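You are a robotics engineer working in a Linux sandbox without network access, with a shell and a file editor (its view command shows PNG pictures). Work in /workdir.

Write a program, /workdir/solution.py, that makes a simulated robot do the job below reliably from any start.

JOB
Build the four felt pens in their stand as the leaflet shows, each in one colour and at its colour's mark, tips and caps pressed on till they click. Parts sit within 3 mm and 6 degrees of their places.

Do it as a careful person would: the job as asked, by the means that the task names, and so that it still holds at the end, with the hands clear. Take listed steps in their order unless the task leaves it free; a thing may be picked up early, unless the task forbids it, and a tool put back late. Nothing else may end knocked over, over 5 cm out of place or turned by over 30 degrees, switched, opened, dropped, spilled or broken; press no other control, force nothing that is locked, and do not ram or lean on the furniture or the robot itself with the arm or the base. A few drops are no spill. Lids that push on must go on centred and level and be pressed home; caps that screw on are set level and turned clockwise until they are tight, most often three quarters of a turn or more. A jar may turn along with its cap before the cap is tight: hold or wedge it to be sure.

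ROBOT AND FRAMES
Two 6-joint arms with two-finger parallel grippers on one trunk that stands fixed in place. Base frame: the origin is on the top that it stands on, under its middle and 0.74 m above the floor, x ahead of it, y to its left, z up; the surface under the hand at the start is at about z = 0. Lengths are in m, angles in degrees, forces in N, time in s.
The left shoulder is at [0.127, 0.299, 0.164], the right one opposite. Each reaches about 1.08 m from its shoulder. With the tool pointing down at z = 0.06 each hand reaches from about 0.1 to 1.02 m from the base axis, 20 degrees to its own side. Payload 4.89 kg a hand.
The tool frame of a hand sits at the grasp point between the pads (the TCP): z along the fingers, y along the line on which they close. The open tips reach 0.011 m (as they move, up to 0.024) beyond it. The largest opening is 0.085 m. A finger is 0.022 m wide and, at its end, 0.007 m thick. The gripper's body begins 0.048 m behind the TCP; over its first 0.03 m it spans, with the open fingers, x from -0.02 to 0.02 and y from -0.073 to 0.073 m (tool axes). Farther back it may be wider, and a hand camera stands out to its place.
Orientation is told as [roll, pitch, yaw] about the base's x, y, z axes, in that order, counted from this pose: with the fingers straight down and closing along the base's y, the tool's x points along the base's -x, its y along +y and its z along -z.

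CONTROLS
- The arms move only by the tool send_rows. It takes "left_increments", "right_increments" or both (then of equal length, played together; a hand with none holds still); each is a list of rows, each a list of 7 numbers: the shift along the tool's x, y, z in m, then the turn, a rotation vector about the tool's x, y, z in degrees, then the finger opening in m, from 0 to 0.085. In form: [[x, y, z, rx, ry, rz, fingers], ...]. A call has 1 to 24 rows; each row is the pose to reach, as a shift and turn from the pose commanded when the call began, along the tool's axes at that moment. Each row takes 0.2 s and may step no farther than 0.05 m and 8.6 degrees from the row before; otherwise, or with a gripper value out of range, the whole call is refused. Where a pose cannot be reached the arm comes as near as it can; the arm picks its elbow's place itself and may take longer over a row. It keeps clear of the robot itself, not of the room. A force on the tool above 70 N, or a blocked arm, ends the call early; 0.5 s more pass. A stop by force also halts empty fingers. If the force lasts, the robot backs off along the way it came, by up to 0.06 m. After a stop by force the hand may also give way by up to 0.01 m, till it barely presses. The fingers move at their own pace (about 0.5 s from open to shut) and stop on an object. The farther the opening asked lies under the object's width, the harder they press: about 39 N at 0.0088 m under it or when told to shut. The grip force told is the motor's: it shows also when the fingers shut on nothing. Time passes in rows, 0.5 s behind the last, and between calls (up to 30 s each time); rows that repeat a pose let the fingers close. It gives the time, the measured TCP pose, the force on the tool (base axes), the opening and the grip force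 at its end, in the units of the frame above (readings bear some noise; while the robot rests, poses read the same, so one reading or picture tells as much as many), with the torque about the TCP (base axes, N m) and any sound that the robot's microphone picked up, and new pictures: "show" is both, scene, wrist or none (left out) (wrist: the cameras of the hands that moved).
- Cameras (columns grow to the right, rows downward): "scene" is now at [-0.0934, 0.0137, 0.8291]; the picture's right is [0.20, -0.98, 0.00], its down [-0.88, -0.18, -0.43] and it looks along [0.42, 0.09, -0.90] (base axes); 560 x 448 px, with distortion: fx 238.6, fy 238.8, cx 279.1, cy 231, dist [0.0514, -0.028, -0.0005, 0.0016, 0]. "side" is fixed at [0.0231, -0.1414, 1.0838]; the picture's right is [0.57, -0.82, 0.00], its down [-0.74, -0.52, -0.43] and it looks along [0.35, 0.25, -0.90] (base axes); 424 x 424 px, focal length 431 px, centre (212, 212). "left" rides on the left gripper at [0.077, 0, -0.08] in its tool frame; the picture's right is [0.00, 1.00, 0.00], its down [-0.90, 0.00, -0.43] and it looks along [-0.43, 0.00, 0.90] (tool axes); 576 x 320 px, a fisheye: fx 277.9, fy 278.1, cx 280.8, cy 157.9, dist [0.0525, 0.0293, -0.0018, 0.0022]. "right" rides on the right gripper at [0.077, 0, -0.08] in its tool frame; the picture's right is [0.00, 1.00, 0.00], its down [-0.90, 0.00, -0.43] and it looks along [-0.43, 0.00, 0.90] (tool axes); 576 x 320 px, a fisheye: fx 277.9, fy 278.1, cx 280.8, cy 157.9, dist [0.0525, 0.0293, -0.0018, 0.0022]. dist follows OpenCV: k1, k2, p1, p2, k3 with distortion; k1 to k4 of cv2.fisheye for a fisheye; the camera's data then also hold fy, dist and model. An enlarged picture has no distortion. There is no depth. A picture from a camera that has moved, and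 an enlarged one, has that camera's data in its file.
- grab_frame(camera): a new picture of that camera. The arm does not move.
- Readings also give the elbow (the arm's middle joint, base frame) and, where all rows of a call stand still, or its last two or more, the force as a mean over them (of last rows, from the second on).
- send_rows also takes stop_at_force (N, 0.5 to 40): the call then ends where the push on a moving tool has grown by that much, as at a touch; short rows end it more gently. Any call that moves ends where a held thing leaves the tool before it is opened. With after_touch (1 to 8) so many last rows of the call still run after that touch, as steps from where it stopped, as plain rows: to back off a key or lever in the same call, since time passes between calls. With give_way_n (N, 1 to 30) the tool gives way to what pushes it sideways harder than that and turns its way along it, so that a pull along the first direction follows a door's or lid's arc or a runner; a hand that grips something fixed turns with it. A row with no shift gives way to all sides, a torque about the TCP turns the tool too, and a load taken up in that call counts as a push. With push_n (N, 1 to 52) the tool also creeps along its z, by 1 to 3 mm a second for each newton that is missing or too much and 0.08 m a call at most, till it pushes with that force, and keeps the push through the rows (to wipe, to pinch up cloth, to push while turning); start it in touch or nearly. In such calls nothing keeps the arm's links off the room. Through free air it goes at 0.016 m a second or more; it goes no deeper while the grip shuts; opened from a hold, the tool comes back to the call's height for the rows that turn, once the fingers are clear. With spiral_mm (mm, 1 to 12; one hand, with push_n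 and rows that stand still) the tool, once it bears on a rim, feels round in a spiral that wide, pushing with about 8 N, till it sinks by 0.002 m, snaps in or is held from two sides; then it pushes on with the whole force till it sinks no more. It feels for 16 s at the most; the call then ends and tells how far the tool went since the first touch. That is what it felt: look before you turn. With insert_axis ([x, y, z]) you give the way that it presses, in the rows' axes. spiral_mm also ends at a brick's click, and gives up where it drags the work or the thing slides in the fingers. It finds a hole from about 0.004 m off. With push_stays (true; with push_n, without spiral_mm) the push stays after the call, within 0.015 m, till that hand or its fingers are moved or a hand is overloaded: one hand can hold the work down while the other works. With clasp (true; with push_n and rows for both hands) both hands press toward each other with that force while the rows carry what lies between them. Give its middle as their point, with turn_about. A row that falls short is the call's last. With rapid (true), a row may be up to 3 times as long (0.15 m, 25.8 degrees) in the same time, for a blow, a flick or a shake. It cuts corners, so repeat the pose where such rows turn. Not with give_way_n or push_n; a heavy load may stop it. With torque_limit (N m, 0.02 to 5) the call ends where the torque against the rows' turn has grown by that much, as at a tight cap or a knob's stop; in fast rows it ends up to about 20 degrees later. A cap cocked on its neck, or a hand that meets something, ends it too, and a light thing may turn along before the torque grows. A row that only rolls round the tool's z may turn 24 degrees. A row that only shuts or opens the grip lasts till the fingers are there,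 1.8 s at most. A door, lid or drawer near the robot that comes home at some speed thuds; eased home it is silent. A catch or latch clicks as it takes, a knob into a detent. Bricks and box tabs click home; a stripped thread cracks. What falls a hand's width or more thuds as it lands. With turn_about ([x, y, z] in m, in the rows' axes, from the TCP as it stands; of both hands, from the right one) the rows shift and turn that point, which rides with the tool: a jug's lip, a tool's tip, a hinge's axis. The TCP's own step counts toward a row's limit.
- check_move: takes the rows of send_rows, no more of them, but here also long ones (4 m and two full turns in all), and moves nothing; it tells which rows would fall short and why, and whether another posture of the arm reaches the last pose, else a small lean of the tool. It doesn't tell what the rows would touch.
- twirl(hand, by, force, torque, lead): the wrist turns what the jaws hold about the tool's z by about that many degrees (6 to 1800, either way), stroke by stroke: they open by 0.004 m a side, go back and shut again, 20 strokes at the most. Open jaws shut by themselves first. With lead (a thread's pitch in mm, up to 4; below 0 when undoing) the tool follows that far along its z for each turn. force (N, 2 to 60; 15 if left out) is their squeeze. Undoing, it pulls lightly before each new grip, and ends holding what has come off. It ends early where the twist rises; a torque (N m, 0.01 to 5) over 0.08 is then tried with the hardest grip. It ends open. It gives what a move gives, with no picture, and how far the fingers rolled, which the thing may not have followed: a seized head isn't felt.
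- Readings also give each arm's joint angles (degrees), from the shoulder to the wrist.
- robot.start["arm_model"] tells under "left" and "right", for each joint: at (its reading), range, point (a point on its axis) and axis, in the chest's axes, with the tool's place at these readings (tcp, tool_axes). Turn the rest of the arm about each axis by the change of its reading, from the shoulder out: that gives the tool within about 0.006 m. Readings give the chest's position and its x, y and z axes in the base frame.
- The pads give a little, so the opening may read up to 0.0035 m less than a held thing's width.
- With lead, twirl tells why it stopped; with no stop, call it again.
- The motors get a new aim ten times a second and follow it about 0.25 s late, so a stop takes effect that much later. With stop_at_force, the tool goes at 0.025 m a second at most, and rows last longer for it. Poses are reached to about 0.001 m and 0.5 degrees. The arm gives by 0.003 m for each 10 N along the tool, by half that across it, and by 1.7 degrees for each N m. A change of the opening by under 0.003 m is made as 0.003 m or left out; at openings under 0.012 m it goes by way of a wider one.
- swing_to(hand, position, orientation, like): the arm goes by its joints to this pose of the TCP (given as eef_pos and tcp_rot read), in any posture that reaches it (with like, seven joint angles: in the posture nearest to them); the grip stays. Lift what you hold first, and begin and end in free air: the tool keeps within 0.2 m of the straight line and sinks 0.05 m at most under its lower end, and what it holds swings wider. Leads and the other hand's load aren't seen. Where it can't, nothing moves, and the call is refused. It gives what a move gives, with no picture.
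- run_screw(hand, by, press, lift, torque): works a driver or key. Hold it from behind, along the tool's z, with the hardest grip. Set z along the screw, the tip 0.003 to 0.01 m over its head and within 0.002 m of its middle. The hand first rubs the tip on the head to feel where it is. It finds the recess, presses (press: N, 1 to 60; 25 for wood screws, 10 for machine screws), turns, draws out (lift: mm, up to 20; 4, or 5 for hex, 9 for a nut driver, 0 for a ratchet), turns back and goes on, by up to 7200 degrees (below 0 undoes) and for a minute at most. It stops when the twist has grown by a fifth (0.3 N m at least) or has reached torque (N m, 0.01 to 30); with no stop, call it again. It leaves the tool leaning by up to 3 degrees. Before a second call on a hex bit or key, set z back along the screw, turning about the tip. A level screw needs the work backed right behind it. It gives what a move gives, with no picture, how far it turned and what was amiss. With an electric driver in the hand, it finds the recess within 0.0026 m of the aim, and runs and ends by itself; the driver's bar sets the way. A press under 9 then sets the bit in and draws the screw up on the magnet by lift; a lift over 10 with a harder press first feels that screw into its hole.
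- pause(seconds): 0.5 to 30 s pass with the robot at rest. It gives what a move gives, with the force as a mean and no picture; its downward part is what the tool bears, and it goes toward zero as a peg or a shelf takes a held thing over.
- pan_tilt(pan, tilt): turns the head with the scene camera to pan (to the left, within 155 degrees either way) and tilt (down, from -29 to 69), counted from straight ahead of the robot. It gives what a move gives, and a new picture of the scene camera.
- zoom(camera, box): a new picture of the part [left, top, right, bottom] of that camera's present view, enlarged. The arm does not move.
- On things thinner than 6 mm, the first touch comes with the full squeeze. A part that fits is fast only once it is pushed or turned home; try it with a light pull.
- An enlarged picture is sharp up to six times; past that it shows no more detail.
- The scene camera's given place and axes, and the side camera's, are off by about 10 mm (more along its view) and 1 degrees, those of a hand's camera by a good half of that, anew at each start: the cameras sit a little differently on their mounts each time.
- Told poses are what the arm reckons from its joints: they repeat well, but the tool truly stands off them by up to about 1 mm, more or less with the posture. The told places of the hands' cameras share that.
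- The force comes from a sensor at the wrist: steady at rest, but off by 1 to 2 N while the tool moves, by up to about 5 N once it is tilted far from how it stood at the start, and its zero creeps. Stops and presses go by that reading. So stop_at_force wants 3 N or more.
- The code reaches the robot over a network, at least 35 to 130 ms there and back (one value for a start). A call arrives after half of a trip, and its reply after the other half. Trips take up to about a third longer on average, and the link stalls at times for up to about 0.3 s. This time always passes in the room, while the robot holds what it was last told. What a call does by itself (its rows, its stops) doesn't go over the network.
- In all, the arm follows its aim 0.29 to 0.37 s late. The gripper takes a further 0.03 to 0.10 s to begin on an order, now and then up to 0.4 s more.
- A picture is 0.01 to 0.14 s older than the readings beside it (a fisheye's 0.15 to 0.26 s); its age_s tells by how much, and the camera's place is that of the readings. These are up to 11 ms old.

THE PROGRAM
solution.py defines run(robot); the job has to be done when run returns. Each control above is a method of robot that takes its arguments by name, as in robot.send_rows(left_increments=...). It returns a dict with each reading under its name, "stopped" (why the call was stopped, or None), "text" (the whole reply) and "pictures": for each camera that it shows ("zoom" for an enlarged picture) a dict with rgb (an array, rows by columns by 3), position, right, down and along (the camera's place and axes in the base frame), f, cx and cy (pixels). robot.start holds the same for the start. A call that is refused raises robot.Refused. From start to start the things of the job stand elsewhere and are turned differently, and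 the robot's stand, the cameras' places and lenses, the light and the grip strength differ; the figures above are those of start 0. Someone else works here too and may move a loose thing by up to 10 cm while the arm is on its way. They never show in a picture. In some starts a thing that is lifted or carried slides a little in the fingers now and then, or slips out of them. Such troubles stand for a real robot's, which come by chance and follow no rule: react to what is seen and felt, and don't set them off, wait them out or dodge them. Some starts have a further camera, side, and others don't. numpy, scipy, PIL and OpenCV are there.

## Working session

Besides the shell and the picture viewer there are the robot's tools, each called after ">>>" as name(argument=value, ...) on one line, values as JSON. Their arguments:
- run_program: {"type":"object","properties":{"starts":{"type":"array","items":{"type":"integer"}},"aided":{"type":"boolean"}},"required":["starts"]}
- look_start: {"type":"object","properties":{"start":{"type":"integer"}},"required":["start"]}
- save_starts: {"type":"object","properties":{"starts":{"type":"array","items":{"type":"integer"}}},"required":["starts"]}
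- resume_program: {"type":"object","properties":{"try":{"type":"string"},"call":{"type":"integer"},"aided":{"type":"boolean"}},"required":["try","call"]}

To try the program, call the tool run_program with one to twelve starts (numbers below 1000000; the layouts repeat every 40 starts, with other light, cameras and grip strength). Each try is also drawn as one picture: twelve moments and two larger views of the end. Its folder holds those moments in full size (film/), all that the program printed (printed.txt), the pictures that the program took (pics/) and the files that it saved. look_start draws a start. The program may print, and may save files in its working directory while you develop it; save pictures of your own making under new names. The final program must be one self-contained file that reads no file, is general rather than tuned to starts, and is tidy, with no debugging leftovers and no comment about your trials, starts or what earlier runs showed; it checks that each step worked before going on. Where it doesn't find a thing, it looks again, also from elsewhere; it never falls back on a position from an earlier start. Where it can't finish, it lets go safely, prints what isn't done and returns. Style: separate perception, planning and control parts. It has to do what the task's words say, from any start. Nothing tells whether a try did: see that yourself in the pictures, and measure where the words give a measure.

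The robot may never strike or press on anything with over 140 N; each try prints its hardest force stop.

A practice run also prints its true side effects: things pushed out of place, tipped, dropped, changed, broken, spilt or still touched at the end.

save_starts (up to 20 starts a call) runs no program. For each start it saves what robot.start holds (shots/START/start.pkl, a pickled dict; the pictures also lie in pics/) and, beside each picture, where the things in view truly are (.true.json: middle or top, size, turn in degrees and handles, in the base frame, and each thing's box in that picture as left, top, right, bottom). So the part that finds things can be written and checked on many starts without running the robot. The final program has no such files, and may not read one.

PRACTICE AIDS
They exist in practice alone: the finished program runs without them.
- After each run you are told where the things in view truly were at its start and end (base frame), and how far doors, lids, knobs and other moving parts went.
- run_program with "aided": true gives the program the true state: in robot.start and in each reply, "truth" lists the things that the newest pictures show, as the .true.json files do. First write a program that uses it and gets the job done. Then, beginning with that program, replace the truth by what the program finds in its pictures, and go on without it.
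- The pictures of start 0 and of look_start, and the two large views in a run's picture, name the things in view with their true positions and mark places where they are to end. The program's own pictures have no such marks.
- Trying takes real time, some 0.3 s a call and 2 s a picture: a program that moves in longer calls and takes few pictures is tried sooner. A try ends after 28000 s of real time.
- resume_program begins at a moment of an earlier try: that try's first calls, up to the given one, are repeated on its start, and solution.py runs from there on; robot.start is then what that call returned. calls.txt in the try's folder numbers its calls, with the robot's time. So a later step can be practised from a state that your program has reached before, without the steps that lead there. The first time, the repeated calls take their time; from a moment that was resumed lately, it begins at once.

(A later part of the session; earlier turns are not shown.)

```bash
cd /workdir && cat src/60_job.py
```

```text
# ======================================================================================
# The job
# ======================================================================================

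TRIES_PER_PART = 12
SHARED_STRIP = 0.07  # how far beyond the middle of the table an arm's survey is trusted
CONE_GAP, CONE_HEIGHT = 9 * MM, 27 * MM  # fingers this far apart bear on a tip at this height

# Sideways shifts with which a part that caught on a rim is offered again.
NUDGES = 1.3 * MM * np.array([[0, 0], [-1, 0], [1, 0], [0, 1], [0, -1], [-1, 1], [1, -1], [-1, -1],
                              [1, 1], [-2, 0], [2, 0]])


class Job:
    """Builds the pens step by step; one arm works while the other rests at its side."""

    def __init__(self, robot):
        self.arms = [Arm(robot, side) for side in ("left", "right")]
        self.arm = self.arms[0]  # the one that moved last
        self.world = World()
        self.done = set()  # (shape, colour) of the parts that were felt or heard to be home
        self.mistakes = []  # parts that a closer look did not find where they seemed to be
        self.lost = {}  # (shape, colour): where the part slipped out of the fingers
        self.searches = 0  # how often the whole table was searched
        self.stale = False  # whether things may have moved since the last survey

    # ---------------------------------------------------------------- moving about

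    def space(self, arm, but=None):
        other, = (each for each in self.arms if each is not arm)
        return Space(arm.base, self.world.solids(but) + rest_posture(other.base, other.load).solids)

    def rest(self, arm):
        """Takes an arm out to its own side, if need be with less than the usual room."""
        goal = rest_posture(arm.base, arm.load).frame
        if np.abs(arm.aim - goal).max() < 0.02:
            return
        for gap in np.array([6, 0, -15, -40]) * MM:
            routes = self.space(arm).routes(arm.aim, goal, [arm.width] * 2, arm.load, gap)
            rows = next(routes, None)
            if rows and arm.follow(rows + straight(rows[-1], goal)):
                return
        raise Setback(f"the {arm.side} arm cannot get out of the way")

    def travel(self, arm, frames, opening=None, height=0.0):
        """Like Arm.travel, after the other arm has made room."""
        for other in self.arms:
            if other is not arm:
                self.rest(other)
        self.arm = arm
        return arm.travel(self.space(arm), frames, opening, height)

    def approach(self, frames_for, height=0.0, opening=None):
        """Takes either hand over one of the frames planned for it; returns that frame, or None."""
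        for arm in self.ready_arms():
            frames = list(frames_for(arm))
            number = self.travel(arm, frames, opening, height) if frames else None
            if number is not None:
                return frames[number]
        return None

    def ready_arms(self):
        return sorted(self.arms, key=lambda arm: arm is not self.arm)

    def nearest_arms(self, point):
        return sorted(self.arms, key=lambda arm: norm(arm.base - point))

    # ---------------------------------------------------------------- finding things

    def scan(self, arm, repeat):
        """Pictures from high above of an arm's half of the table."""
        views = []
        for spot, goal in survey_poses(arm.base, repeat):
            if self.travel(arm, [goal], None if arm.load else WIDE_OPEN) is not None:
                views.append(arm.look(spot + 0.21 * heading(YAWS[::6])))
                views[-1].fingers += moved(arm.load, arm.aim).solids if arm.load else []
        return views

    def prepare(self):
        """Looks the table over and calibrates each hand's camera on the stand."""
        for arm in sorted(self.arms, key=lambda each: -abs(each.aim[1, 3])):
            if not self.stale:
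                arm.follow(straight(arm.aim, drawn_back(arm.aim)))
            self.rest(arm)
        left = self.arms[0]
        left.set_fingers(WIDE_OPEN)
        self.world.walls = find_walls(left.look([*NEAREST_WALLS, 0] + 0.28 * heading(YAWS)))
        self.searches += self.stale
        scans = {arm: self.scan(arm, self.searches) for arm in self.arms}
        for arm, views in scans.items():
            arm.camera.set_balance(views)
        self.find_furniture(renewed(scans))
        for arm in reversed(self.arms):
            self.calibrate(arm)
        self.take_stock(renewed(scans))

    def calibrate(self, arm):
        stand = self.world.stand
        views = (arm.look(stand.middle + 0.125 * heading(YAWS))
                 for goal in calibration_poses(stand) if self.travel(arm, [goal]) is not None)
        if not calibrate(arm.camera, list(itertools.islice(views, 7))):
            raise Setback(f"the {arm.side} hand's camera could not be calibrated")

    def find_furniture(self, scans):
        world, views = self.world, sum(scans.values(), [])
        if not views:
            raise Setback("neither hand can get over the table")
        world.leaflet = find_leaflet(views) or world.leaflet
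        stand = next(filter(None, map(find_stand, filter(None, [views, *scans.values()]))), None)
        if not stand:
            raise Setback("the stand is nowhere to be seen")
        rack, board = find_holders(views, stand)
        world.stand, world.rack, world.board = stand, rack or world.rack, board or world.board

    def take_stock(self, scans):
        """Notes, from each arm's views, where the blocks and the parts still needed are."""
        world, all_views = self.world, sum(scans.values(), [])
        self.find_furniture(scans)
        world.holes = world.holes or read_marks(world.stand, all_views)
        world.loose = {}
        self.note_parts([(part, trust) for arm, views in scans.items() if views
                         for part, trust in self.search(views)
                         if part.middle[1] * np.sign(arm.base[1]) > -SHARED_STRIP])
        if world.board:
            world.board = face_board(world.board, all_views, world.loose.values())
        self.stale = False

    def survey(self, repeat=0):
        self.take_stock({arm: self.scan(arm, repeat) for arm in self.ready_arms()})

    def wanted(self):
        held = [arm.load.key for arm in self.arms if arm.load]
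        return [(shape, colour) for shape in STEPS for colour in COLOURS
                if shape not in self.world.built[colour] and (shape, colour) not in held]

    def search(self, views):
        world = self.world
        known = world.pens() + world.stand.prints + (world.leaflet.solids if world.leaflet else [])
        shapes = [shape for shape in STEPS if any(shape is each for each, _ in self.wanted())]
        return find_parts(shapes, views, world.blocks, known)

    def doubts(self, part):
        """How often this part was already looked for in vain at this place."""
        return sum(each.key == part.key and norm(each.middle - part.middle) < 0.012
                   for each in self.mistakes)

    def note_parts(self, sightings):
        loose = self.world.loose
        sightings = [(part, trust * 0.75 ** self.doubts(part)) for part, trust in sightings]
        for part, _ in distinct(sightings, LEAST_TRUST):
            if part.key in self.wanted() and not any(map(part.overlaps, loose.values())):
                loose.setdefault(part.key, part)

    def missed(self, part):
        self.mistakes.append(part)
        return Setback(f"the {part} is not where it was")

    def absent(self, shape, colour):
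        """Notes that a part is not in its pen, so that it is looked for everywhere again."""
        self.world.built[colour] = [each for each in self.world.built[colour] if each is not shape]
        self.mistakes = [each for each in self.mistakes if each.key != (shape, colour)]
        return Setback(f"the {colour} {shape.name} is missing")

    def close_views(self, part, radius):
        """Two pictures of a part from close by and well apart, by an arm that can take them."""
        for arm in self.nearest_arms(part.middle):
            views = []
            for offset in sight_lines(part, self.world.solids(part.key)):
                if views and angle_between(offset, views[0].eye - part.middle) < 28 * DEG:
                    continue
                goals = viewpoints(arm.base, arm.aim, part.middle, offset)
                if self.travel(arm, goals, WIDE_OPEN) is not None:
                    views.append(arm.look(around(part.middle, radius)))
                if len(views) == 2:
                    return views
        raise self.missed(part)

    def inspect(self, part):
        """Finds a lying part and its neighbours more exactly."""
        if part.upright:
            return part
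        world, radius = self.world, 0.04 + part.shape.length / 1.4
        views = self.close_views(part, radius)
        for name in ("stand", "rack", "board"):
            block = getattr(world, name)
            if block and sum(view.sees(block.rim).sum() for view in views) > 30:
                block, support = fit_outline(block, views, (1, 1, 0.5, 0.05, 0.05, 0.5), 3 * MM)
                if support < 0.3:
                    raise Setback(f"the {name} has moved")
                setattr(world, name, block)
        sightings = [(each, trust) for each, trust in self.search(views)
                     if norm(each.middle - part.middle) < radius]
        near = [world.loose.pop(key) for key, each in list(world.loose.items())
                if norm(each.middle - part.middle) < radius + 0.02]
        self.note_parts(sightings)
        self.note_parts([(each, FULL_TRUST) for each in near if each.key != part.key])
        if part.key not in world.loose:
            raise self.missed(part)
        return world.loose[part.key]

    def confirm(self, arm, part):
        """Looks past the fingers at a part; returns how far it is from where it was thought."""
        view = arm.look(around(part.middle, 0.6 * part.shape.length + 0.01))
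        seen, trust = refine_part(part, [view], self.world.blocks)
        height = part.shape.grip[0]
        shift = (seen.at(height) - part.at(height)) * [1, 1, part.upright]
        if trust < LEAST_TRUST or seen.colour != part.colour or norm(shift) > 3.5 * MM:
            raise self.missed(part)
        return shift

    def follow_stand(self, view, screens=()):
        """Notes the stand's exact place from a close view; tells whether it is still there."""
        stand, support = fit_outline(self.world.stand, [view], (2, 2, 1, 0.1, 0.1, 1), 3 * MM,
                                     [*screens, *self.world.pens()])
        if support > 0.45:
            self.world.stand = stand
        return support > 0.45

    def find_seat(self, view, shape, colour, screens):
        """Where exactly a part has to go, from a close view of its place."""
        world = self.world
        found = self.follow_stand(view, screens)
        seat = world.seated(shape, colour)
        if shape is not BARREL:
            pen, support = fit_outline(world.seated(TIPPED if shape is CAP else BARREL, colour),
                                       [view], (0.6, 0.6, 0.3, 0.5, 0.5, 1), 2 * MM,
                                       [*screens, *world.pens(colour), *world.stand.solids])
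            rim, found = pen.at(shape.seat + entry_depth(shape)), support > 0.4
            seat = replace(seat, frame=pose(np.eye(3), rim - entry_depth(shape) * UP))
        if not found:
            raise Setback("the stand has moved")
        return seat

    # ---------------------------------------------------------------- taking parts

    def fetch(self, shape, colour):
        """Finds a part and takes it. One that seems to have fallen into its place is left there."""
        world, key = self.world, (shape, colour)
        if key not in world.loose or self.doubts(world.loose[key]):
            self.searches += 1
            self.survey(self.searches)
        part, seat = world.loose.get(key), world.seated(*key)
        if part and not (part.upright and part.overlaps(seat)):
            self.take(self.inspect(part))
        elif shape is not CORE or (key in self.lost and seat.is_under(self.lost[key])):
            world.place(key)
        else:
            raise self.absent(shape, colour)

    def take(self, part):
        """Takes a part so that it can be fitted; failing that, moves it or a neighbour away."""
        seat = self.world.seated(*part.key)
        for arm in self.nearest_arms(part.middle):
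            if self.pick(arm, part, direct_grasps(part, seat, self.space(arm, part.key),
                                                  self.space(arm, part.colour))):
                return
        neighbours = (self.inspect(each) for each in self.world.neighbours(part))
        if not any(map(self.clear_away, itertools.chain([part], neighbours))):
            raise Setback(f"there is no room to take the {part}")

    def clear_away(self, part):
        """Carries or rolls a part into the open; tells whether there is room for either."""
        arms = self.nearest_arms(part.middle)
        for arm in arms:
            if self.pick(arm, part, free_grasps(self.space(arm, part.key), laying_grasps(part))):
                self.lay_down(arm)
                return True
        return not part.upright and any(self.roll(arm, part) for arm in arms)

    def pick(self, arm, part, grasps):
        """Takes a part with the first grasp that the arm can get to; tells whether there is one."""
        for grasp in itertools.islice(grasps, 8):
            if self.travel(arm, [grasp.frame], grasp.opening, grasp.lift) is not None:
                break
        else:
            return False
        goal = shifted(grasp.frame, self.confirm(arm, part))
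        arrived = (arm.feel(shifted(goal, (grasp.lift - 0.6 * HOVER) * UP), pace=6 * MM)
                   and arm.feel(goal, pace=4 * MM))
        if not arrived:
            if arm.frame[2, 3] - goal[2, 3] > 2 * MM:
                raise Setback(f"the fingers met something on their way to the {part}")
            arm.follow([shifted(arm.aim, MM * UP)])
        arm.grip(grasp.width)
        del self.world.loose[part.key]
        if abs(arm.width - grasp.width) > 3.5 * MM:
            arm.set_fingers(grasp.opening)
            raise Setback(f"the fingers did not close on the {part}")
        arm.load = moved(grasp.held, inverse(arm.frame) @ goal)
        arm.rise(max(grasp.lift, part.shape.sunk + 0.025))
        return True

    def lay_down(self, arm):
        """Lays the held part on a free spot of the table."""
        for frame in itertools.islice(layings(self.space(arm), arm.load, arm.aim), 12):
            if self.travel(arm, [frame], height=0.012) is not None:
                break
        else:
            raise Setback(f"there is no room to lay down the {arm.load}")
        arm.feel(frame, pace=2 * MM)
        self.world.loose[arm.load.key] = moved(arm.load, frame)
        self.let_go(arm, laying_opening(arm.load))

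    def let_go(self, arm, opening, height=0.05):
        arm.set_fingers(opening)
        arm.load = None
        arm.rise(height)

    def roll(self, arm, part):
        """Rolls a part away from what it lies against; tells whether there is room for that."""
        strokes = rolls(self.space(arm, part.key), part)
        number = self.travel(arm, [frame for frame, _ in strokes], 0.03, HOVER) if strokes else None
        if number is None:
            return False
        frame, stroke = strokes[number]
        frame = shifted(frame, self.confirm(arm, part))
        arm.set_fingers(0)
        if abs(arm.sound_out(frame, 3)) > 2.5 * MM:
            raise Setback(f"the fingertips did not land on the {part}")
        arm.follow([shifted(arm.aim, -1.5 * MM * UP)])
        arm.feel(shifted(arm.aim, stroke), BUMP_FORCE)
        arm.rise(0.04)
        self.world.loose[part.key] = moved(part, pose(np.eye(3), stroke / 2))
        return True

    def has_lost_load(self, arm):
        """Tells whether the fingers have shut on nothing, and notes where that was."""
        if not arm.load or arm.width > 1.3 * arm.load.shape.radius:
            return False
        print(f"The {arm.load} slipped out of the fingers.")
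        self.lost[arm.load.key], arm.load = apply(arm.frame, arm.load.at(0)), None
        return True

    def check_grip(self, arm):
        if self.has_lost_load(arm):
            raise Setback("the hand is empty")

    # ---------------------------------------------------------------- fitting parts

    def line_up(self, arm):
        """Looks at the held part over its place; returns the tool frame that seats it, and it."""
        shape, colour = arm.load.key
        rim = self.world.seated(shape, colour).at(entry_depth(shape))
        top = apply(arm.aim, arm.load.top)
        view = arm.look(np.vstack([around(rim, 0.05), around(top, 0.012)]))
        self.check_grip(arm)
        part, trust = fit_held(moved(arm.load, arm.aim), view, arm.aim)
        if trust < 0.35:
            raise Setback(f"the {part} has shifted in the fingers")
        arm.load = moved(part, inverse(arm.aim))
        seat = self.find_seat(view, shape, colour, part.solids)
        upright = turned(arm.aim, swing(part.axis, UP), part.at(0))
        return shifted(upright, seat.at(0) - part.at(0)), seat

    def fit(self, arm):
        """Puts the held part into its place in the pen, and lets go of it."""
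        shape, colour = arm.load.key
        depth = entry_depth(shape)
        frames = fittings(self.space(arm, colour), arm.load, self.world.seated(shape, colour))
        if self.travel(arm, frames, height=depth + HOVER) is not None:
            for nudge in NUDGES:
                home, seat = self.line_up(arm)
                home = shifted(home, np.c_[np.cross(home[:3, 1], UP), home[:3, 1]] @ nudge)
                arm.clicks = 0
                if self.insert(arm, home, seat):
                    self.world.place(seat.key)
                    self.let_go(arm, release_opening(shape), 0.055)
                    return
                arm.rise(home[2, 3] + depth + HOVER - arm.aim[2, 3])
        self.lay_down(arm)

    def insert(self, arm, home, seat):
        """Goes down to the frame that seats the held part; tells whether the part went in."""
        shape, unloaded = seat.shape, arm.force[2]
        depth = entry_depth(shape)
        if arm.feel(shifted(home, (depth + 3 * MM) * UP), pace=6 * MM):
            if shape is TIP:
                arm.press(home[2, 3] - MM, unloaded)
                return True
            if arm.feel(shifted(home, (depth - 5 * MM) * UP), pace=1.6 * MM):
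                arm.feel(shifted(home, (finger_stop(home, shape, seat) + 0.5 * MM) * UP), 5, 5 * MM)
        self.check_grip(arm)
        entered = depth - (arm.frame[2, 3] - home[2, 3])
        return entered > (depth - 9 * MM if shape is CAP else 6 * MM)

    def poise(self, part, height, opening):
        """Goes over a part in a pen; returns the tool frame with the fingertips at its height."""
        frame = self.approach(lambda arm: upright_grips(
            self.space(arm, part.colour), part.at(height), YAWS, opening), 0.04, opening)
        if frame is None:
            raise Setback(f"neither hand can get over the {part}")
        if not self.follow_stand(self.arm.look(around(part.top - 0.03 * UP, 0.07))):
            raise Setback("the stand has moved")
        return shifted(frame, self.world.seated(*part.key).top - part.top)

    def drive_home(self, shape, colour):
        """Feels with the fingertips that a part is in its place, and presses it till it clicks.

        A barrel or core only has to be all the way down. A tip is pressed on its cone.
        """
        part = self.world.seated(BARREL if shape is CORE else shape, colour)
        contact = (CONE_HEIGHT, CONE_GAP) if shape is TIP else (part.shape.length, 0)
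        frame = self.poise(part, *contact)
        arm, unloaded = self.arm, self.arm.force[2]
        arm.follow([shifted(frame, 0.038 * UP)])
        gap = arm.sound_out(frame, TOUCH_FORCE)
        if shape in (TIP, CAP) and gap > -3 * MM and not arm.clicks:
            arm.press(frame[2, 3] - 4 * MM, unloaded)
            gap = 0 if arm.clicks else arm.frame[2, 3] - frame[2, 3]
        if shape is TIP:
            arm.set_fingers(release_opening(TIP))
        arm.rise(0.04)
        if gap <= -3 * MM:
            raise self.absent(shape, colour)
        if gap > 3.5 * MM:
            raise Setback(f"the {colour} {shape.name} did not go home")

    def view_clip(self, colour):
        """Looks down on a pen; returns its cap and the direction of the clip."""
        top = self.world.seated(CAP, colour).top
        if self.approach(lambda arm: viewpoints(arm.base, arm.aim, top, 0.16 * UP)) is None:
            raise Setback(f"neither hand can get over the {colour} pen")
        view = self.arm.look(around(top, 0.045))
        self.follow_stand(view)
        cap, trust = refine_part(self.world.seated(CAP, colour), [view], [])
        clip = find_clip(cap, view)
        if trust < LEAST_TRUST or clip is None:
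            raise self.absent(CAP, colour)
        return cap, clip

    def twist(self, cap, clip, angle):
        """Takes a cap beside its clip and turns it; tells whether a hand has room for that."""
        frame = self.approach(lambda arm: twisting_grips(
            self.space(arm, cap.colour), cap, clip, angle), 0.032, TWISTING_OPENING)
        if frame is None:
            return False
        arm = self.arm
        if arm.feel(frame, pace=6 * MM):
            arm.set_fingers(2 * CAP.radius - 3.3 * MM)
            arm.follow(straight(arm.aim, turned(arm.aim, turn(angle * UP), arm.aim[:3, 3])))
        self.let_go(arm, TWISTING_OPENING, 0.04)
        return True

    def turn_clip(self, colour):
        """Turns a cap till its clip points along the stand, as on the leaflet."""
        for _ in range(7):
            cap, clip = self.view_clip(colour)
            error = wrap(bearing(self.world.stand.frame[:3, 0]) - clip)
            if abs(error) < 3 * DEG:
                return
            angles = dict.fromkeys(np.clip(error, -limit, limit) for limit in TWIST_LIMITS)
            if not any(self.twist(cap, clip, angle) for angle in angles):
                break
        raise Setback(f"the {colour} cap's clip does not point the right way")

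    def secure(self, shape, colour):
        """Makes sure that a part which was put in its place is home and the right way round."""
        if shape is CAP:
            self.turn_clip(colour)
        if not any(arm.clicks for arm in self.arms):
            self.drive_home(shape, colour)
        if shape is CAP:
            self.turn_clip(colour)
        self.done.add((shape, colour))

    # ---------------------------------------------------------------- the whole job

    def recover(self):
        """After a setback: lifts the hands clear and marks what is known as doubtful."""
        self.stale = True
        for arm in self.arms:
            arm.settle()
            if arm.aim[2, 3] < 0.22:
                arm.follow(straight(arm.aim, shifted(arm.aim, 0.07 * UP), 0.012))
            self.has_lost_load(arm)

    def attempt(self, step, *arguments):
        """Does a step and tells whether it worked; after a setback it gets the hands clear."""
        try:
            step(*arguments)
        except Setback as setback:
            print(f"Looking again, since {setback}.")
            self.recover()
            return False
        return True

    def advance(self, shape, colour):
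        """Does the next things that bring a part nearer to its place."""
        for arm in self.arms:
            arm.clicks = 0
        if self.stale:
            self.survey()
        if shape not in self.world.built[colour] and not any(arm.load for arm in self.arms):
            self.fetch(shape, colour)
        for arm in self.arms:
            if arm.load:
                self.fit(arm)
        if shape in self.world.built[colour]:
            self.secure(shape, colour)

    def build(self):
        """Takes the leaflet's steps in order; a part that gives trouble waits for the others."""
        colours = COLOURS
        for shape in STEPS:
            tries = dict.fromkeys(colours, 0)
            while tries:
                held = [arm.load.colour for arm in self.arms if arm.load]
                colour = held[0] if held else min(tries, key=lambda each: tries[each] // 2)
                self.attempt(self.advance, shape, colour)
                tries[colour] += 1
                if (shape, colour) in self.done or tries[colour] == TRIES_PER_PART:
                    self.empty_hands()
                    del tries[colour]
            colours = [colour for colour in colours if (shape, colour) in self.done]

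    def empty_hands(self):
        for arm in self.arms:
            for _ in range(3):
                if arm.load:
                    self.attempt(self.lay_down, arm)
            if arm.load:
                arm.feel(shifted(arm.aim, -arm.aim[2, 3] * UP), pace=5 * MM)
                self.attempt(self.let_go, arm, laying_opening(arm.load))

    def finish(self):
        for arm in self.arms:
            self.attempt(self.rest, arm)
        missing = [f"{colour} {shape.name}" for shape in STEPS for colour in COLOURS
                   if (shape, colour) not in self.done]
        print("Not fitted: " + ", ".join(missing) + "." if missing else "All four pens are built.")


def run(robot):
    job = Job(robot)
    if any(job.attempt(job.prepare) for _ in range(4)):
        job.build()
    job.finish()
```

```bash
cd /workdir && cat src/40_planning.py
```

```text
# ======================================================================================
# Planning
# ======================================================================================

ROW_SHIFT, ROW_TURN = 0.045, 8 * DEG  # the most that one row of a move may do
CARRYING_SHIFT = 0.025  # the same with a part in the fingers
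HOVER = 22 * MM  # the gap at which a hand stops to look before it goes down
CRUISE_HEIGHT = 0.142  # a hand and its load travel above this, clear of a finished pen
WAITING_HEIGHT = 0.3
FINGER_GAP = 1.2 * MM  # the least room between a finger and what it passes
GROUND_GAP = 1.3 * MM  # between the fingertips and what a part lies on
TWISTING_OPENING = 30 * MM
TWIST_LIMITS = np.array([150, 90, 45, 20]) * DEG  # the less room, the less a cap is turned at once
YAWS = np.arange(0, 360, 15) * DEG
# Angles in degrees between the fingers and a part that they hold, each with its cost.
FITTING_SLANTS = {0: 0, 20: 0.3, -20: 0.5, 45: 0.6, 55: 1, -45: 1.2, 35: 1.3, 65: 1.6, -60: 1.8}
LAYING_SLANTS = {sign * (90 + off): abs(off) / 40 for sign in (-1, 1) for off in range(-40, 41, 10)}


class World:
    """What is known of the things on the table."""

    def __init__(self):
        self.stand = self.rack = self.board = self.leaflet = None
        self.walls = NEAREST_WALLS
        self.holes = {}  # colour: number of its hole in the stand
        self.loose = {}  # (shape, colour): the part, where it was last seen
        self.built = {colour: [] for colour in COLOURS}  # colour: the shapes fitted so far

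    @property
    def blocks(self):
        return [block for block in (self.stand, self.rack, self.board) if block]

    def seated(self, shape, colour):
        return self.stand.seated(shape, colour, self.holes[colour])

    def place(self, key):
        """Notes that a part, told by its shape and colour, is now in its pen."""
        self.loose.pop(key, None)
        self.built[key[1]].append(key[0])

    def neighbours(self, part):
        """The loose parts close to a part, nearest first, but for its like in their holders."""
        near = [each for each in self.loose.values() if norm(each.middle - part.middle) < 0.07
                and each.key != part.key and not (each.upright and each.shape is part.shape)]
        return sorted(near, key=lambda each: norm(each.middle - part.middle))

    def pens(self, but=None):
        """The pens in the stand as solids, as far as they are built."""
        return [solid for colour, shapes in self.built.items() if colour != but
                for shape in shapes if shape is not CORE
                for solid in self.seated(shape, colour).solids]

    def solids(self, but=None):
        """All that is in the way, except one pen (by colour) or one part (by shape and colour)."""
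        things = [*self.blocks, self.leaflet] + [p for key, p in self.loose.items() if key != but]
        return [*fixtures(self.walls), *self.pens(but),
                *(solid for thing in things if thing for solid in thing.solids)]


class Space:
    """The free space of one arm among some solids."""

    def __init__(self, base, solids):
        self.base, self.solids = base, solids
        self.centres = np.array([solid.centre for solid in solids])
        self.extents = np.array([solid.extent for solid in solids])

    def room(self, points, radii, enough=0.02):
        """The least gap between balls about these points and the solids, up to `enough`."""
        middle = points.mean(0)
        spread = (norm(points - middle) + radii).max()
        near = np.flatnonzero(norm(self.centres - middle) - self.extents - spread < enough)
        return min([enough] + [(self.solids[k].distance(points) - radii).min() for k in near
                               if self.solids[k].distance(middle) - spread < enough])

    def part_room(self, part, enough=0.02):
        return min(self.room(rod.spine(5 * MM), rod.radius, enough) for rod in part.solids)

    def load_room(self, load, frame):
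        """The room around a held part, which has to keep well away from the arm that holds it."""
        own_arm = Space(self.base, Posture.holding(self.base, frame).upper_rods)
        part = moved(load, frame)
        return min(self.part_room(part) - 4 * MM, own_arm.part_room(part, 0.05) - 0.024)

    def clearance(self, frame, opening, leeway=0):
        """The least room around the arm and hand; far below zero if the pose cannot be taken."""
        posture = Posture.holding(self.base, frame)
        points, rooms = hand_skin(round(opening, 3))
        points = apply(frame, points)
        if posture.ease < -leeway or (points[:, 2] - rooms).min() < -MM:
            return -1.0
        arm = np.vstack([posture.wrist_points, posture.upper_rods[3].spine(0.04)])
        shoulder = posture.upper_rods[1].spine(0.03)
        return min(self.room(points[rooms == 0], 0), self.room(points[rooms > 0], rooms[rooms > 0]),
                   self.room(arm, 0.055), arm[:, 2].min() - 0.06, self.room(shoulder, 0.065))

    def way_down(self, frame, opening, height):
        """The least room on the way straight down to a frame from this far above it."""
        least = np.inf
        for lift in (0, *np.arange(height, 0, -0.025)):
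            least = min(least, self.clearance(shifted(frame, lift * UP), opening))
            if least < 0:
                break
        return least

    def strain(self, frame, room):
        """A cost for a pose that is tight for the hand or for the arm."""
        ease = Posture.holding(self.base, frame).ease
        return 2 * ramp(room, 4 * MM, 0) + 0.3 * ramp(room, 0.02, 0) + ramp(ease, 0.04, 0)

    def routes(self, start, goal, openings, load=None, gap=6 * MM):
        """Free ways up and across to above a goal, as rows; `openings` are those at both ends."""
        def is_free(frame, gap):
            return (self.clearance(frame, max(openings), 8 * MM - gap) > gap
                    and (not load or self.load_room(load, frame) > gap))

        if self.clearance(goal, openings[1]) < min(gap, 0):
            return
        cruise = max(start[2, 3], goal[2, 3])
        if norm((goal - start)[:2, 3]) > 0.02:
            cruise = CRUISE_HEIGHT + max(overhang(each, load) for each in (start, goal))
        tried = set()
        for height in cruise + np.array([0, 0.02, 0.05, 0.09, 0.14, -0.025, -0.05, -0.075]):
            lifts = tuple(max(height - frame[2, 3], 0) for frame in (start, goal))
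            first, last = shifted(start, lifts[0] * UP), shifted(goal, lifts[1] * UP)
            if (lifts not in tried and is_free(first, gap) and is_free(last, gap + 2 * MM)
                    and self.way_down(goal, openings[1], lifts[1]) > min(gap, 0)):
                for path in sweeps(self.base, first, last):
                    rows = eased(path, CARRYING_SHIFT)
                    if all(is_free(frame, gap) for frame in rows):
                        yield straight(start, first) + (rows if load else eased(path, ROW_SHIFT))
                        break
            tried.add(lifts)


def lowest_fingertip(frame):
    return apply(frame, fingertip(0) * UP)[2] - PAD_HALF_WIDTH * abs(frame[2, 0])


def overhang(frame, load):
    """How far the fingers, or what they hold, reach below the TCP."""
    ends = apply(frame, [load.at(0), load.top])[:, 2] if load else []
    return frame[2, 3] - min([lowest_fingertip(frame), *ends])


def eased(frame_at, row_shift):
    """Rows along a path, given as a function from 0 to 1, that start and end gently."""
    count = 1
    while True:
        shares = np.linspace(0, 1, count + 1)
        frames = [frame_at(share) for share in shares - 0.07 * np.sin(2 * np.pi * shares)]
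        excess = max(max(norm(b[:3, 3] - a[:3, 3]) / row_shift,
                         norm(turn_vector(b[:3, :3] @ a[:3, :3].T)) / ROW_TURN)
                     for a, b in zip(frames, frames[1:]))
        if excess <= 1 and count > 1:
            return frames[1:]
        count = max(int(count * excess), count) + 1


def straight(start, goal, row_shift=ROW_SHIFT):
    """Rows along the straight line from one tool frame to another."""
    shift, spin = goal[:3, 3] - start[:3, 3], turn_vector(goal[:3, :3] @ start[:3, :3].T)
    return eased(lambda share: pose(turn(share * spin) @ start[:3, :3],
                                    start[:3, 3] + share * shift), row_shift)


def sweeps(base, start, goal):
    """Paths along which the joints turn smoothly: the direct one, then ever wider detours.

    On a detour the arm is drawn in or raised midway, or the hand is first set upright.
    """
    def curve(second, third):
        return lambda t: Posture(base, (1 - t) ** 2 * ((1 - t) * first + 3 * t * second)
                                 + t ** 2 * (3 * (1 - t) * third + t * last)).frame

    first, last = ends = np.array([Posture.holding(base, each).values for each in (start, goal)])
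    for tuck, arch in ((0, 0), (0.09, 0), (0.2, 0), (-0.07, 0.07), (0, 0.16)):
        yield curve(*np.linspace(first, last, 4)[1:3] + [0, -tuck, arch, 0, 0, 0])
    for reach in (0.45, 0.3):
        yield curve(*ends * [1, 0, 1, 0, 0, 1] + [0, reach, 0, 0, 0, 0])


def drawn_back(frame):
    """The nearest tool frame that is above the leaflet, and clear of the walls and the shelf."""
    return pose(frame[:3, :3], [min(frame[0, 3], 0.52), min(frame[1, 3], 0.45), WAITING_HEIGHT])


def rest_posture(base, load=None):
    """Where an arm waits: beside the work, or, the right one when empty, turned away from it."""
    azimuth, reach = (np.sign(base[1]) * 28, 0.36) if load or base[1] > 0 else (-160, 0.48)
    return Posture(base, np.array([azimuth * DEG, reach, WAITING_HEIGHT, 0, 0, 0]))


def viewpoints(base, present, target, offset):
    """Tool frames that aim the hand's camera at a target from about this offset, best first."""
    aim = swing(-UP, -unit(offset))
    axes = [aim @ turn(yaw * UP) @ turn([0, CAMERA_GAZE, 0]) @ FINGERS_DOWN for yaw in YAWS[::2]]
    roll = Posture.holding(base, present).roll
    for eye in (target + stretch * offset for stretch in (1, 1.2, 1.5)):
        postures = [Posture.holding(base, pose(each, eye - each @ CAMERA_PLACE)) for each in axes]
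        postures.sort(key=lambda each: abs(each.roll - roll) + 2 * ramp(each.ease, 0.04, 0))
        for posture in postures:
            if posture.ease > 0 and not any(rod.hides(eye, around(target, 0.025)).any()
                                            for rod in posture.upper_rods):
                yield posture.frame


def sight_lines(part, solids):
    """Offsets from which none of the solids hides a lying part, best first."""
    back = np.array([part.at(0), part.middle, part.top]) + part.shape.radius * UP
    for lean, side in itertools.product((20, 32, 8), (55, -125, 125, -55, 90, -90, 0, 180)):
        aside = np.tan(lean * DEG) * heading(bearing(part.axis) + side * DEG)
        offset = 0.22 * unit(UP + aside)
        if not any(solid.hides(part.middle + offset, back).any() for solid in solids):
            yield offset


def camera_pose(eye, yaw, lean):
    """The tool frame with its camera at `eye`, leaning and turned from looking straight down."""
    axes = turn(yaw * UP) @ turn([0, CAMERA_GAZE - lean, 0]) @ FINGERS_DOWN
    return pose(axes, eye - axes @ CAMERA_PLACE)


def survey_poses(base, repeat):
    """Spots that cover an arm's half of the table, each with a tool frame high above it.

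    Repeated searches cover more of the table, each time from somewhere else.
    """
    spots = [(0.32, y) for y in (0.48, 0.32, 0.16, 0)]
    if repeat:
        spots += [(0.12, y) for y in (0, 0.17, 0.34, 0.58)] + [(0.32, 0.64)]
        spots += [(0.54, y) for y in (0.6, 0.42, 0.24)]
    for x, y in np.array(spots) * [1, np.sign(base[1])]:
        eye = np.array([np.clip(x, 0.3, 0.43), min(y, 0.44), 0.39 if x < 0.4 else 0.365])
        eye += bool(repeat) * 0.04 * heading(2.4 * repeat)
        yield np.array([x, y, 0]), camera_pose(eye, 0, np.arctan2(x - eye[0], eye[2]))


def calibration_poses(stand):
    """Tool frames that show the stand from many sides and in several parts of the picture."""
    sights = ((0, 0, 0.33, 0.11), (0, 0, 0.33, -0.11), (0, -22, 0.3, 0), (0, 30, 0.27, 0),
              (70, 5, 0.3, 0.08), (-70, 5, 0.3, -0.08))
    for spin, scale in ((0, 1), (-35, 0.85), (35, 0.85)):
        for yaw, lean, distance, aside in sights[::-1] if spin else sights:
            yaw, lean = (yaw + spin) * DEG, lean * DEG
            offset = turn(yaw * UP) @ turn([0, -lean, 0]) @ [0, aside, distance]
            yield camera_pose(stand.middle + scale * offset, yaw, lean)


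@dataclass(frozen=True, eq=False)
class Grasp:
    """A way to take a part: the tool's frame, and the part as it then sits in that frame."""

    frame: np.ndarray
    held: Part
    width: float
    opening: float
    cost: float

    @property
    def lift(self):
        """How far over the grasp the fingers are clear of the part and it of its holder."""
        part = moved(self.held, self.frame)
        highest = max(part.top[2], part.at(0)[2]) + part.shape.radius * norm(part.axis[:2])
        return HOVER + highest - lowest_fingertip(self.frame)


def side_hold(slant, depth):
    """A part's frame in the tool, its foot where it meets the pads, and the pads' length on it.

    The part's axis slants from the tool's -z; the pads' corner reaches `depth` beyond it.
    """
    sign = 1 if slant >= 0 else -1
    axis = np.array([-np.sin(slant), 0, -np.cos(slant)])
    belly = sign * np.array([-np.cos(slant), 0, np.sin(slant)])
    corner = np.array([np.copysign(PAD_HALF_WIDTH, belly[0]), 0, fingertip(0)])
    line = corner - depth * belly + np.arange(-30, 30, 0.25)[:, None] * MM * axis
    chord = line[(np.abs(line[:, 0]) <= PAD_HALF_WIDTH) & (line[:, 2] <= fingertip(0))]
    across = np.array([0.0, 1.0, 0.0])
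    return pose(np.c_[np.cross(across, axis), across, axis], chord[0]), norm(chord[-1] - chord[0])


def side_grasps(part, to_fit, lean=0.0):
    """Grasps across a part's waist: those that can fit it, or those that can lay it down.

    The hand may lean sideways, about the axis of a lying part.
    """
    shape, axis = part.shape, part.axis
    depth = min(shape.radius - GROUND_GAP, 7 * MM) - (shape.radius + 0.01) * abs(lean)
    if part.upright:
        axis, closings = np.sign(axis[2]) * UP, heading(YAWS)
        depth = PAD_HALF_WIDTH if to_fit else depth
    else:
        closings = [sign * turn(lean * axis) @ unit(np.cross(UP, axis)) for sign in (-1, 1)]
    for slant, cost in (FITTING_SLANTS if to_fit else LAYING_SLANTS).items():
        hold, chord = side_hold(slant * DEG, depth)
        best = shape.grip[0] if to_fit else shape.waist.mean() - chord / 2
        for entry in best + np.array([0] if part.upright else range(-30, 31, 3)) * MM:
            contact = min(entry + chord, shape.waist[1]) - max(entry, shape.waist[0])
            if contact < 5 * MM or (to_fit and entry < shape.grip[1]):
                continue
            held = replace(part, frame=shifted(hold, -entry * hold[:3, 2]))
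            for closing in closings:
                frame = pose(np.c_[np.cross(closing, axis), closing, axis],
                             part.at(entry) - entry * axis) @ inverse(held.frame)
                if -frame[2, 2] > np.cos(57 * DEG):
                    yield Grasp(frame, held, 2 * shape.radius, 2 * (shape.radius + shape.clip),
                                cost + 2 * abs(entry - best) / np.ptp(shape.waist) + 15 * abs(lean))


def end_grasps(part):
    """Grasps of a lying cap or ink core by its two ends; the hand may lean about its axis."""
    shape = part.shape
    if shape not in (CAP, CORE) or abs(part.axis[2]) > 0.2:
        return
    for sign, x, lean in itertools.product((-1, 1), np.array([0, -5, 5]) * MM,
                                           np.array([0, -20, 20]) * DEG):
        closing = sign * unit(part.axis * [1, 1, 0])
        axes = np.c_[np.cross(closing, -UP), closing, -UP] @ turn([0, lean, 0])
        corner = PAD_HALF_WIDTH * abs(axes[2, 0]) + x * axes[2, 0]
        depth = min((shape.radius - GROUND_GAP - corner) / np.cos(lean), 6 * MM)
        if depth > 2.5 * MM:
            frame = pose(axes, part.middle - axes @ [x, 0, fingertip(shape.length) - depth])
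            yield Grasp(frame, moved(part, inverse(frame)), shape.length, shape.length + 2 * MM,
                        1.5 + 100 * abs(x) + 3 * abs(lean))


def laying_grasps(part):
    """Grasps with which a part can at least be taken to another spot."""
    leans = [0] if part.upright else [0, -11 * DEG, 11 * DEG]
    grasps = [grasp for lean in leans for grasp in side_grasps(part, False, lean)]
    return [*grasps, *end_grasps(part)]


def free_grasps(space, grasps):
    """Those of the grasps that have room, each with its fingers opened to suit, best first."""
    waiting = []
    for grasp in sorted(grasps, key=lambda each: each.cost):
        while waiting and waiting[0].cost < grasp.cost:
            yield waiting.pop(0)
        room = space.way_down(shifted(grasp.frame, 2 * FINGER_GAP * UP), grasp.opening, grasp.lift)
        if (room > 2 * FINGER_GAP and space.clearance(grasp.frame, grasp.opening) > 0
                and space.load_room(grasp.held, shifted(grasp.frame, CRUISE_HEIGHT * UP)) > 0.008):
            hemmed_in = space.way_down(grasp.frame, grasp.opening, 0.2) < 0
            cost = grasp.cost + space.strain(grasp.frame, room / 2) + 3 * hemmed_in
            waiting.append(replace(grasp, opening=grasp.opening + min(room, 12 * MM), cost=cost))
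            waiting.sort(key=lambda each: each.cost)
    yield from waiting


def entry_depth(shape):
    """How far a part goes down from where it first meets its place till it is seated."""
    rim = {BARREL: Stand.hole_depth, CAP: TIPPED.length}.get(shape, BARREL.length)
    return rim - shape.seat


def release_opening(shape):
    return 2 * (shape.radius + shape.clip) + 10 * MM


def finger_stop(frame, shape, seat):
    """How far over its seat a part has to be let go, so that the fingers clear the barrel."""
    rim = seat.at(entry_depth(shape))[2]
    return max(rim + 2 * MM - lowest_fingertip(frame), 0) if shape is CORE else 0


def fittings(space, held, seat):
    """Tool frames in which a held part would sit in its seat, best first."""
    found = []
    for yaw in YAWS:
        frame = pose(turn(yaw * UP), seat.at(0)) @ inverse(held.frame)
        stop = finger_stop(frame, held.shape, seat)
        room = space.way_down(shifted(frame, stop * UP), release_opening(held.shape),
                              entry_depth(held.shape) + HOVER - stop)
        if room > 3 * MM:
            posture = Posture.holding(space.base, frame)
            found.append((space.strain(frame, room) + 0.1 * abs(posture.roll), frame))
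    return [frame for _, frame in sorted(found, key=lambda entry: entry[0])]


def direct_grasps(part, seat, space, seat_space):
    """Grasps with which a part can be taken where it is and put into its seat."""
    fits = {}
    grasps = [grasp for each in part.alike for grasp in side_grasps(each, to_fit=True)]
    for grasp in free_grasps(space, grasps):
        key = grasp.held.frame.round(4).tobytes()
        if key not in fits:
            fits[key] = bool(fittings(seat_space, grasp.held, seat))
        if fits[key]:
            yield grasp


def layings(space, held, present):
    """Tool frames that put a held part on a free spot of the table, handy for a direct grasp.

    A part that is held along the fingers is stood on its foot; any other is laid on its side.
    """
    down, height = -held.axis, held.shape.length / 2
    if down[2] < np.cos(30 * DEG):
        down, height = unit(UP - held.axis[2] * held.axis), held.shape.radius
    level = swing(down, -UP)
    spots = [np.array([x, y, height])
             for x in np.arange(0.14, 0.47, 0.02) for y in np.arange(-0.5, 0.51, 0.02)]
    costs = [norm(spot - present[:3, 3]) + 0.3 * ramp(norm((spot - space.base)[:2]), 0.36, 0.25)
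             - 12 * space.room(spot[None], held.shape.length / 2, 0.04) for spot in spots]
    roll = Posture.holding(space.base, present).roll
    for spot in (spots[k] for k in np.argsort(costs)[:200]):
        found = []
        for axes in (turn(yaw * UP) @ level for yaw in YAWS[::2]):
            frame = pose(axes, spot - axes @ held.middle)
            if (space.part_room(moved(held, frame)) > 0.015
                    and space.way_down(frame, laying_opening(held), 0.04) > 4 * MM):
                options = [g for g in side_grasps(moved(held, frame), to_fit=True) if g.cost < 0.7]
                follow = next(free_grasps(space, options), None)
                if follow and follow.cost < 1.3:
                    twist = abs(Posture.holding(space.base, frame).roll - roll)
                    found.append((follow.cost + space.strain(frame, 1) + 0.1 * twist, frame))
        yield from (frame for _, frame in sorted(found, key=lambda entry: entry[0])[:2])


def laying_opening(held):
    return release_opening(held.shape) if abs(held.axis[1]) < 0.5 else held.shape.length + 0.012


def rolls(space, part):
    """Strokes of the shut fingers over a lying part that roll it into the open, best first.

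    Each is the tool frame at the first touch and the shift from there.
    """
    found = []
    along, waist = unit(part.axis * [1, 1, 0]), part.at(part.shape.waist.mean())
    before = space.room(waist[None], 0, 0.065)
    for sign, travel in itertools.product((-1, 1), np.array([15, 11, 8, 5, 3]) * MM):
        way = sign * np.cross(UP, along)
        rolled = replace(part, frame=shifted(part.frame, travel * way))
        gain = space.room(waist[None] + travel * way, 0, 0.065) - before
        if gain < MM or space.part_room(rolled) < min(space.part_room(part), 0) - MM:
            continue
        for yaw, slide in itertools.product(YAWS[::3], np.array([0, -4, 4]) * MM):
            half = PAD_HALF_WIDTH - 4 * MM * np.sin(yaw) ** 2
            touch = waist + slide * along + (half - travel - 2 * MM) * way + part.shape.radius * UP
            frame = pose(turn((bearing(way) + yaw) * UP) @ FINGERS_DOWN, touch + fingertip(0) * UP)
            if travel < 1.4 * half and all(space.way_down(each, 0, HOVER) > FINGER_GAP
                                           for each in (frame, shifted(frame, 2 * travel * way))):
                found.append((0.1 * abs(slide) - gain - half, frame, 2 * travel * way))
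    return [stroke for _, *stroke in sorted(found, key=lambda entry: entry[0])]


def upright_grips(space, tip_point, yaws, opening, twist=0.0):
    """Upright tool frames with the fingertips at a point and room to twist, best first."""
    found = []
    for yaw in yaws:
        frame = pose(turn(yaw * UP) @ FINGERS_DOWN, tip_point + fingertip(0) * UP)
        roll = Posture.holding(space.base, frame).roll
        room = min(space.way_down(turned(frame, turn(angle * UP), tip_point), opening, 0.04)
                   for angle in np.linspace(0, twist, int(abs(twist) / 0.5) + 2))
        if room > 3 * MM and abs(roll - twist) < 170 * DEG:
            found.append((space.strain(frame, room) + 0.1 * abs(roll - twist / 2), frame))
    return [frame for _, frame in sorted(found, key=lambda entry: entry[0])]


def twisting_grips(space, cap, clip, angle):
    """Upright tool frames that hold a standing cap beside its clip and can turn it, best first."""
    return [frame for askew in np.array([0, -16, 16, -32, 32]) * DEG
            for frame in upright_grips(space, cap.at(30 * MM), clip + askew + [0, np.pi],
                                       TWISTING_OPENING, angle)]
```

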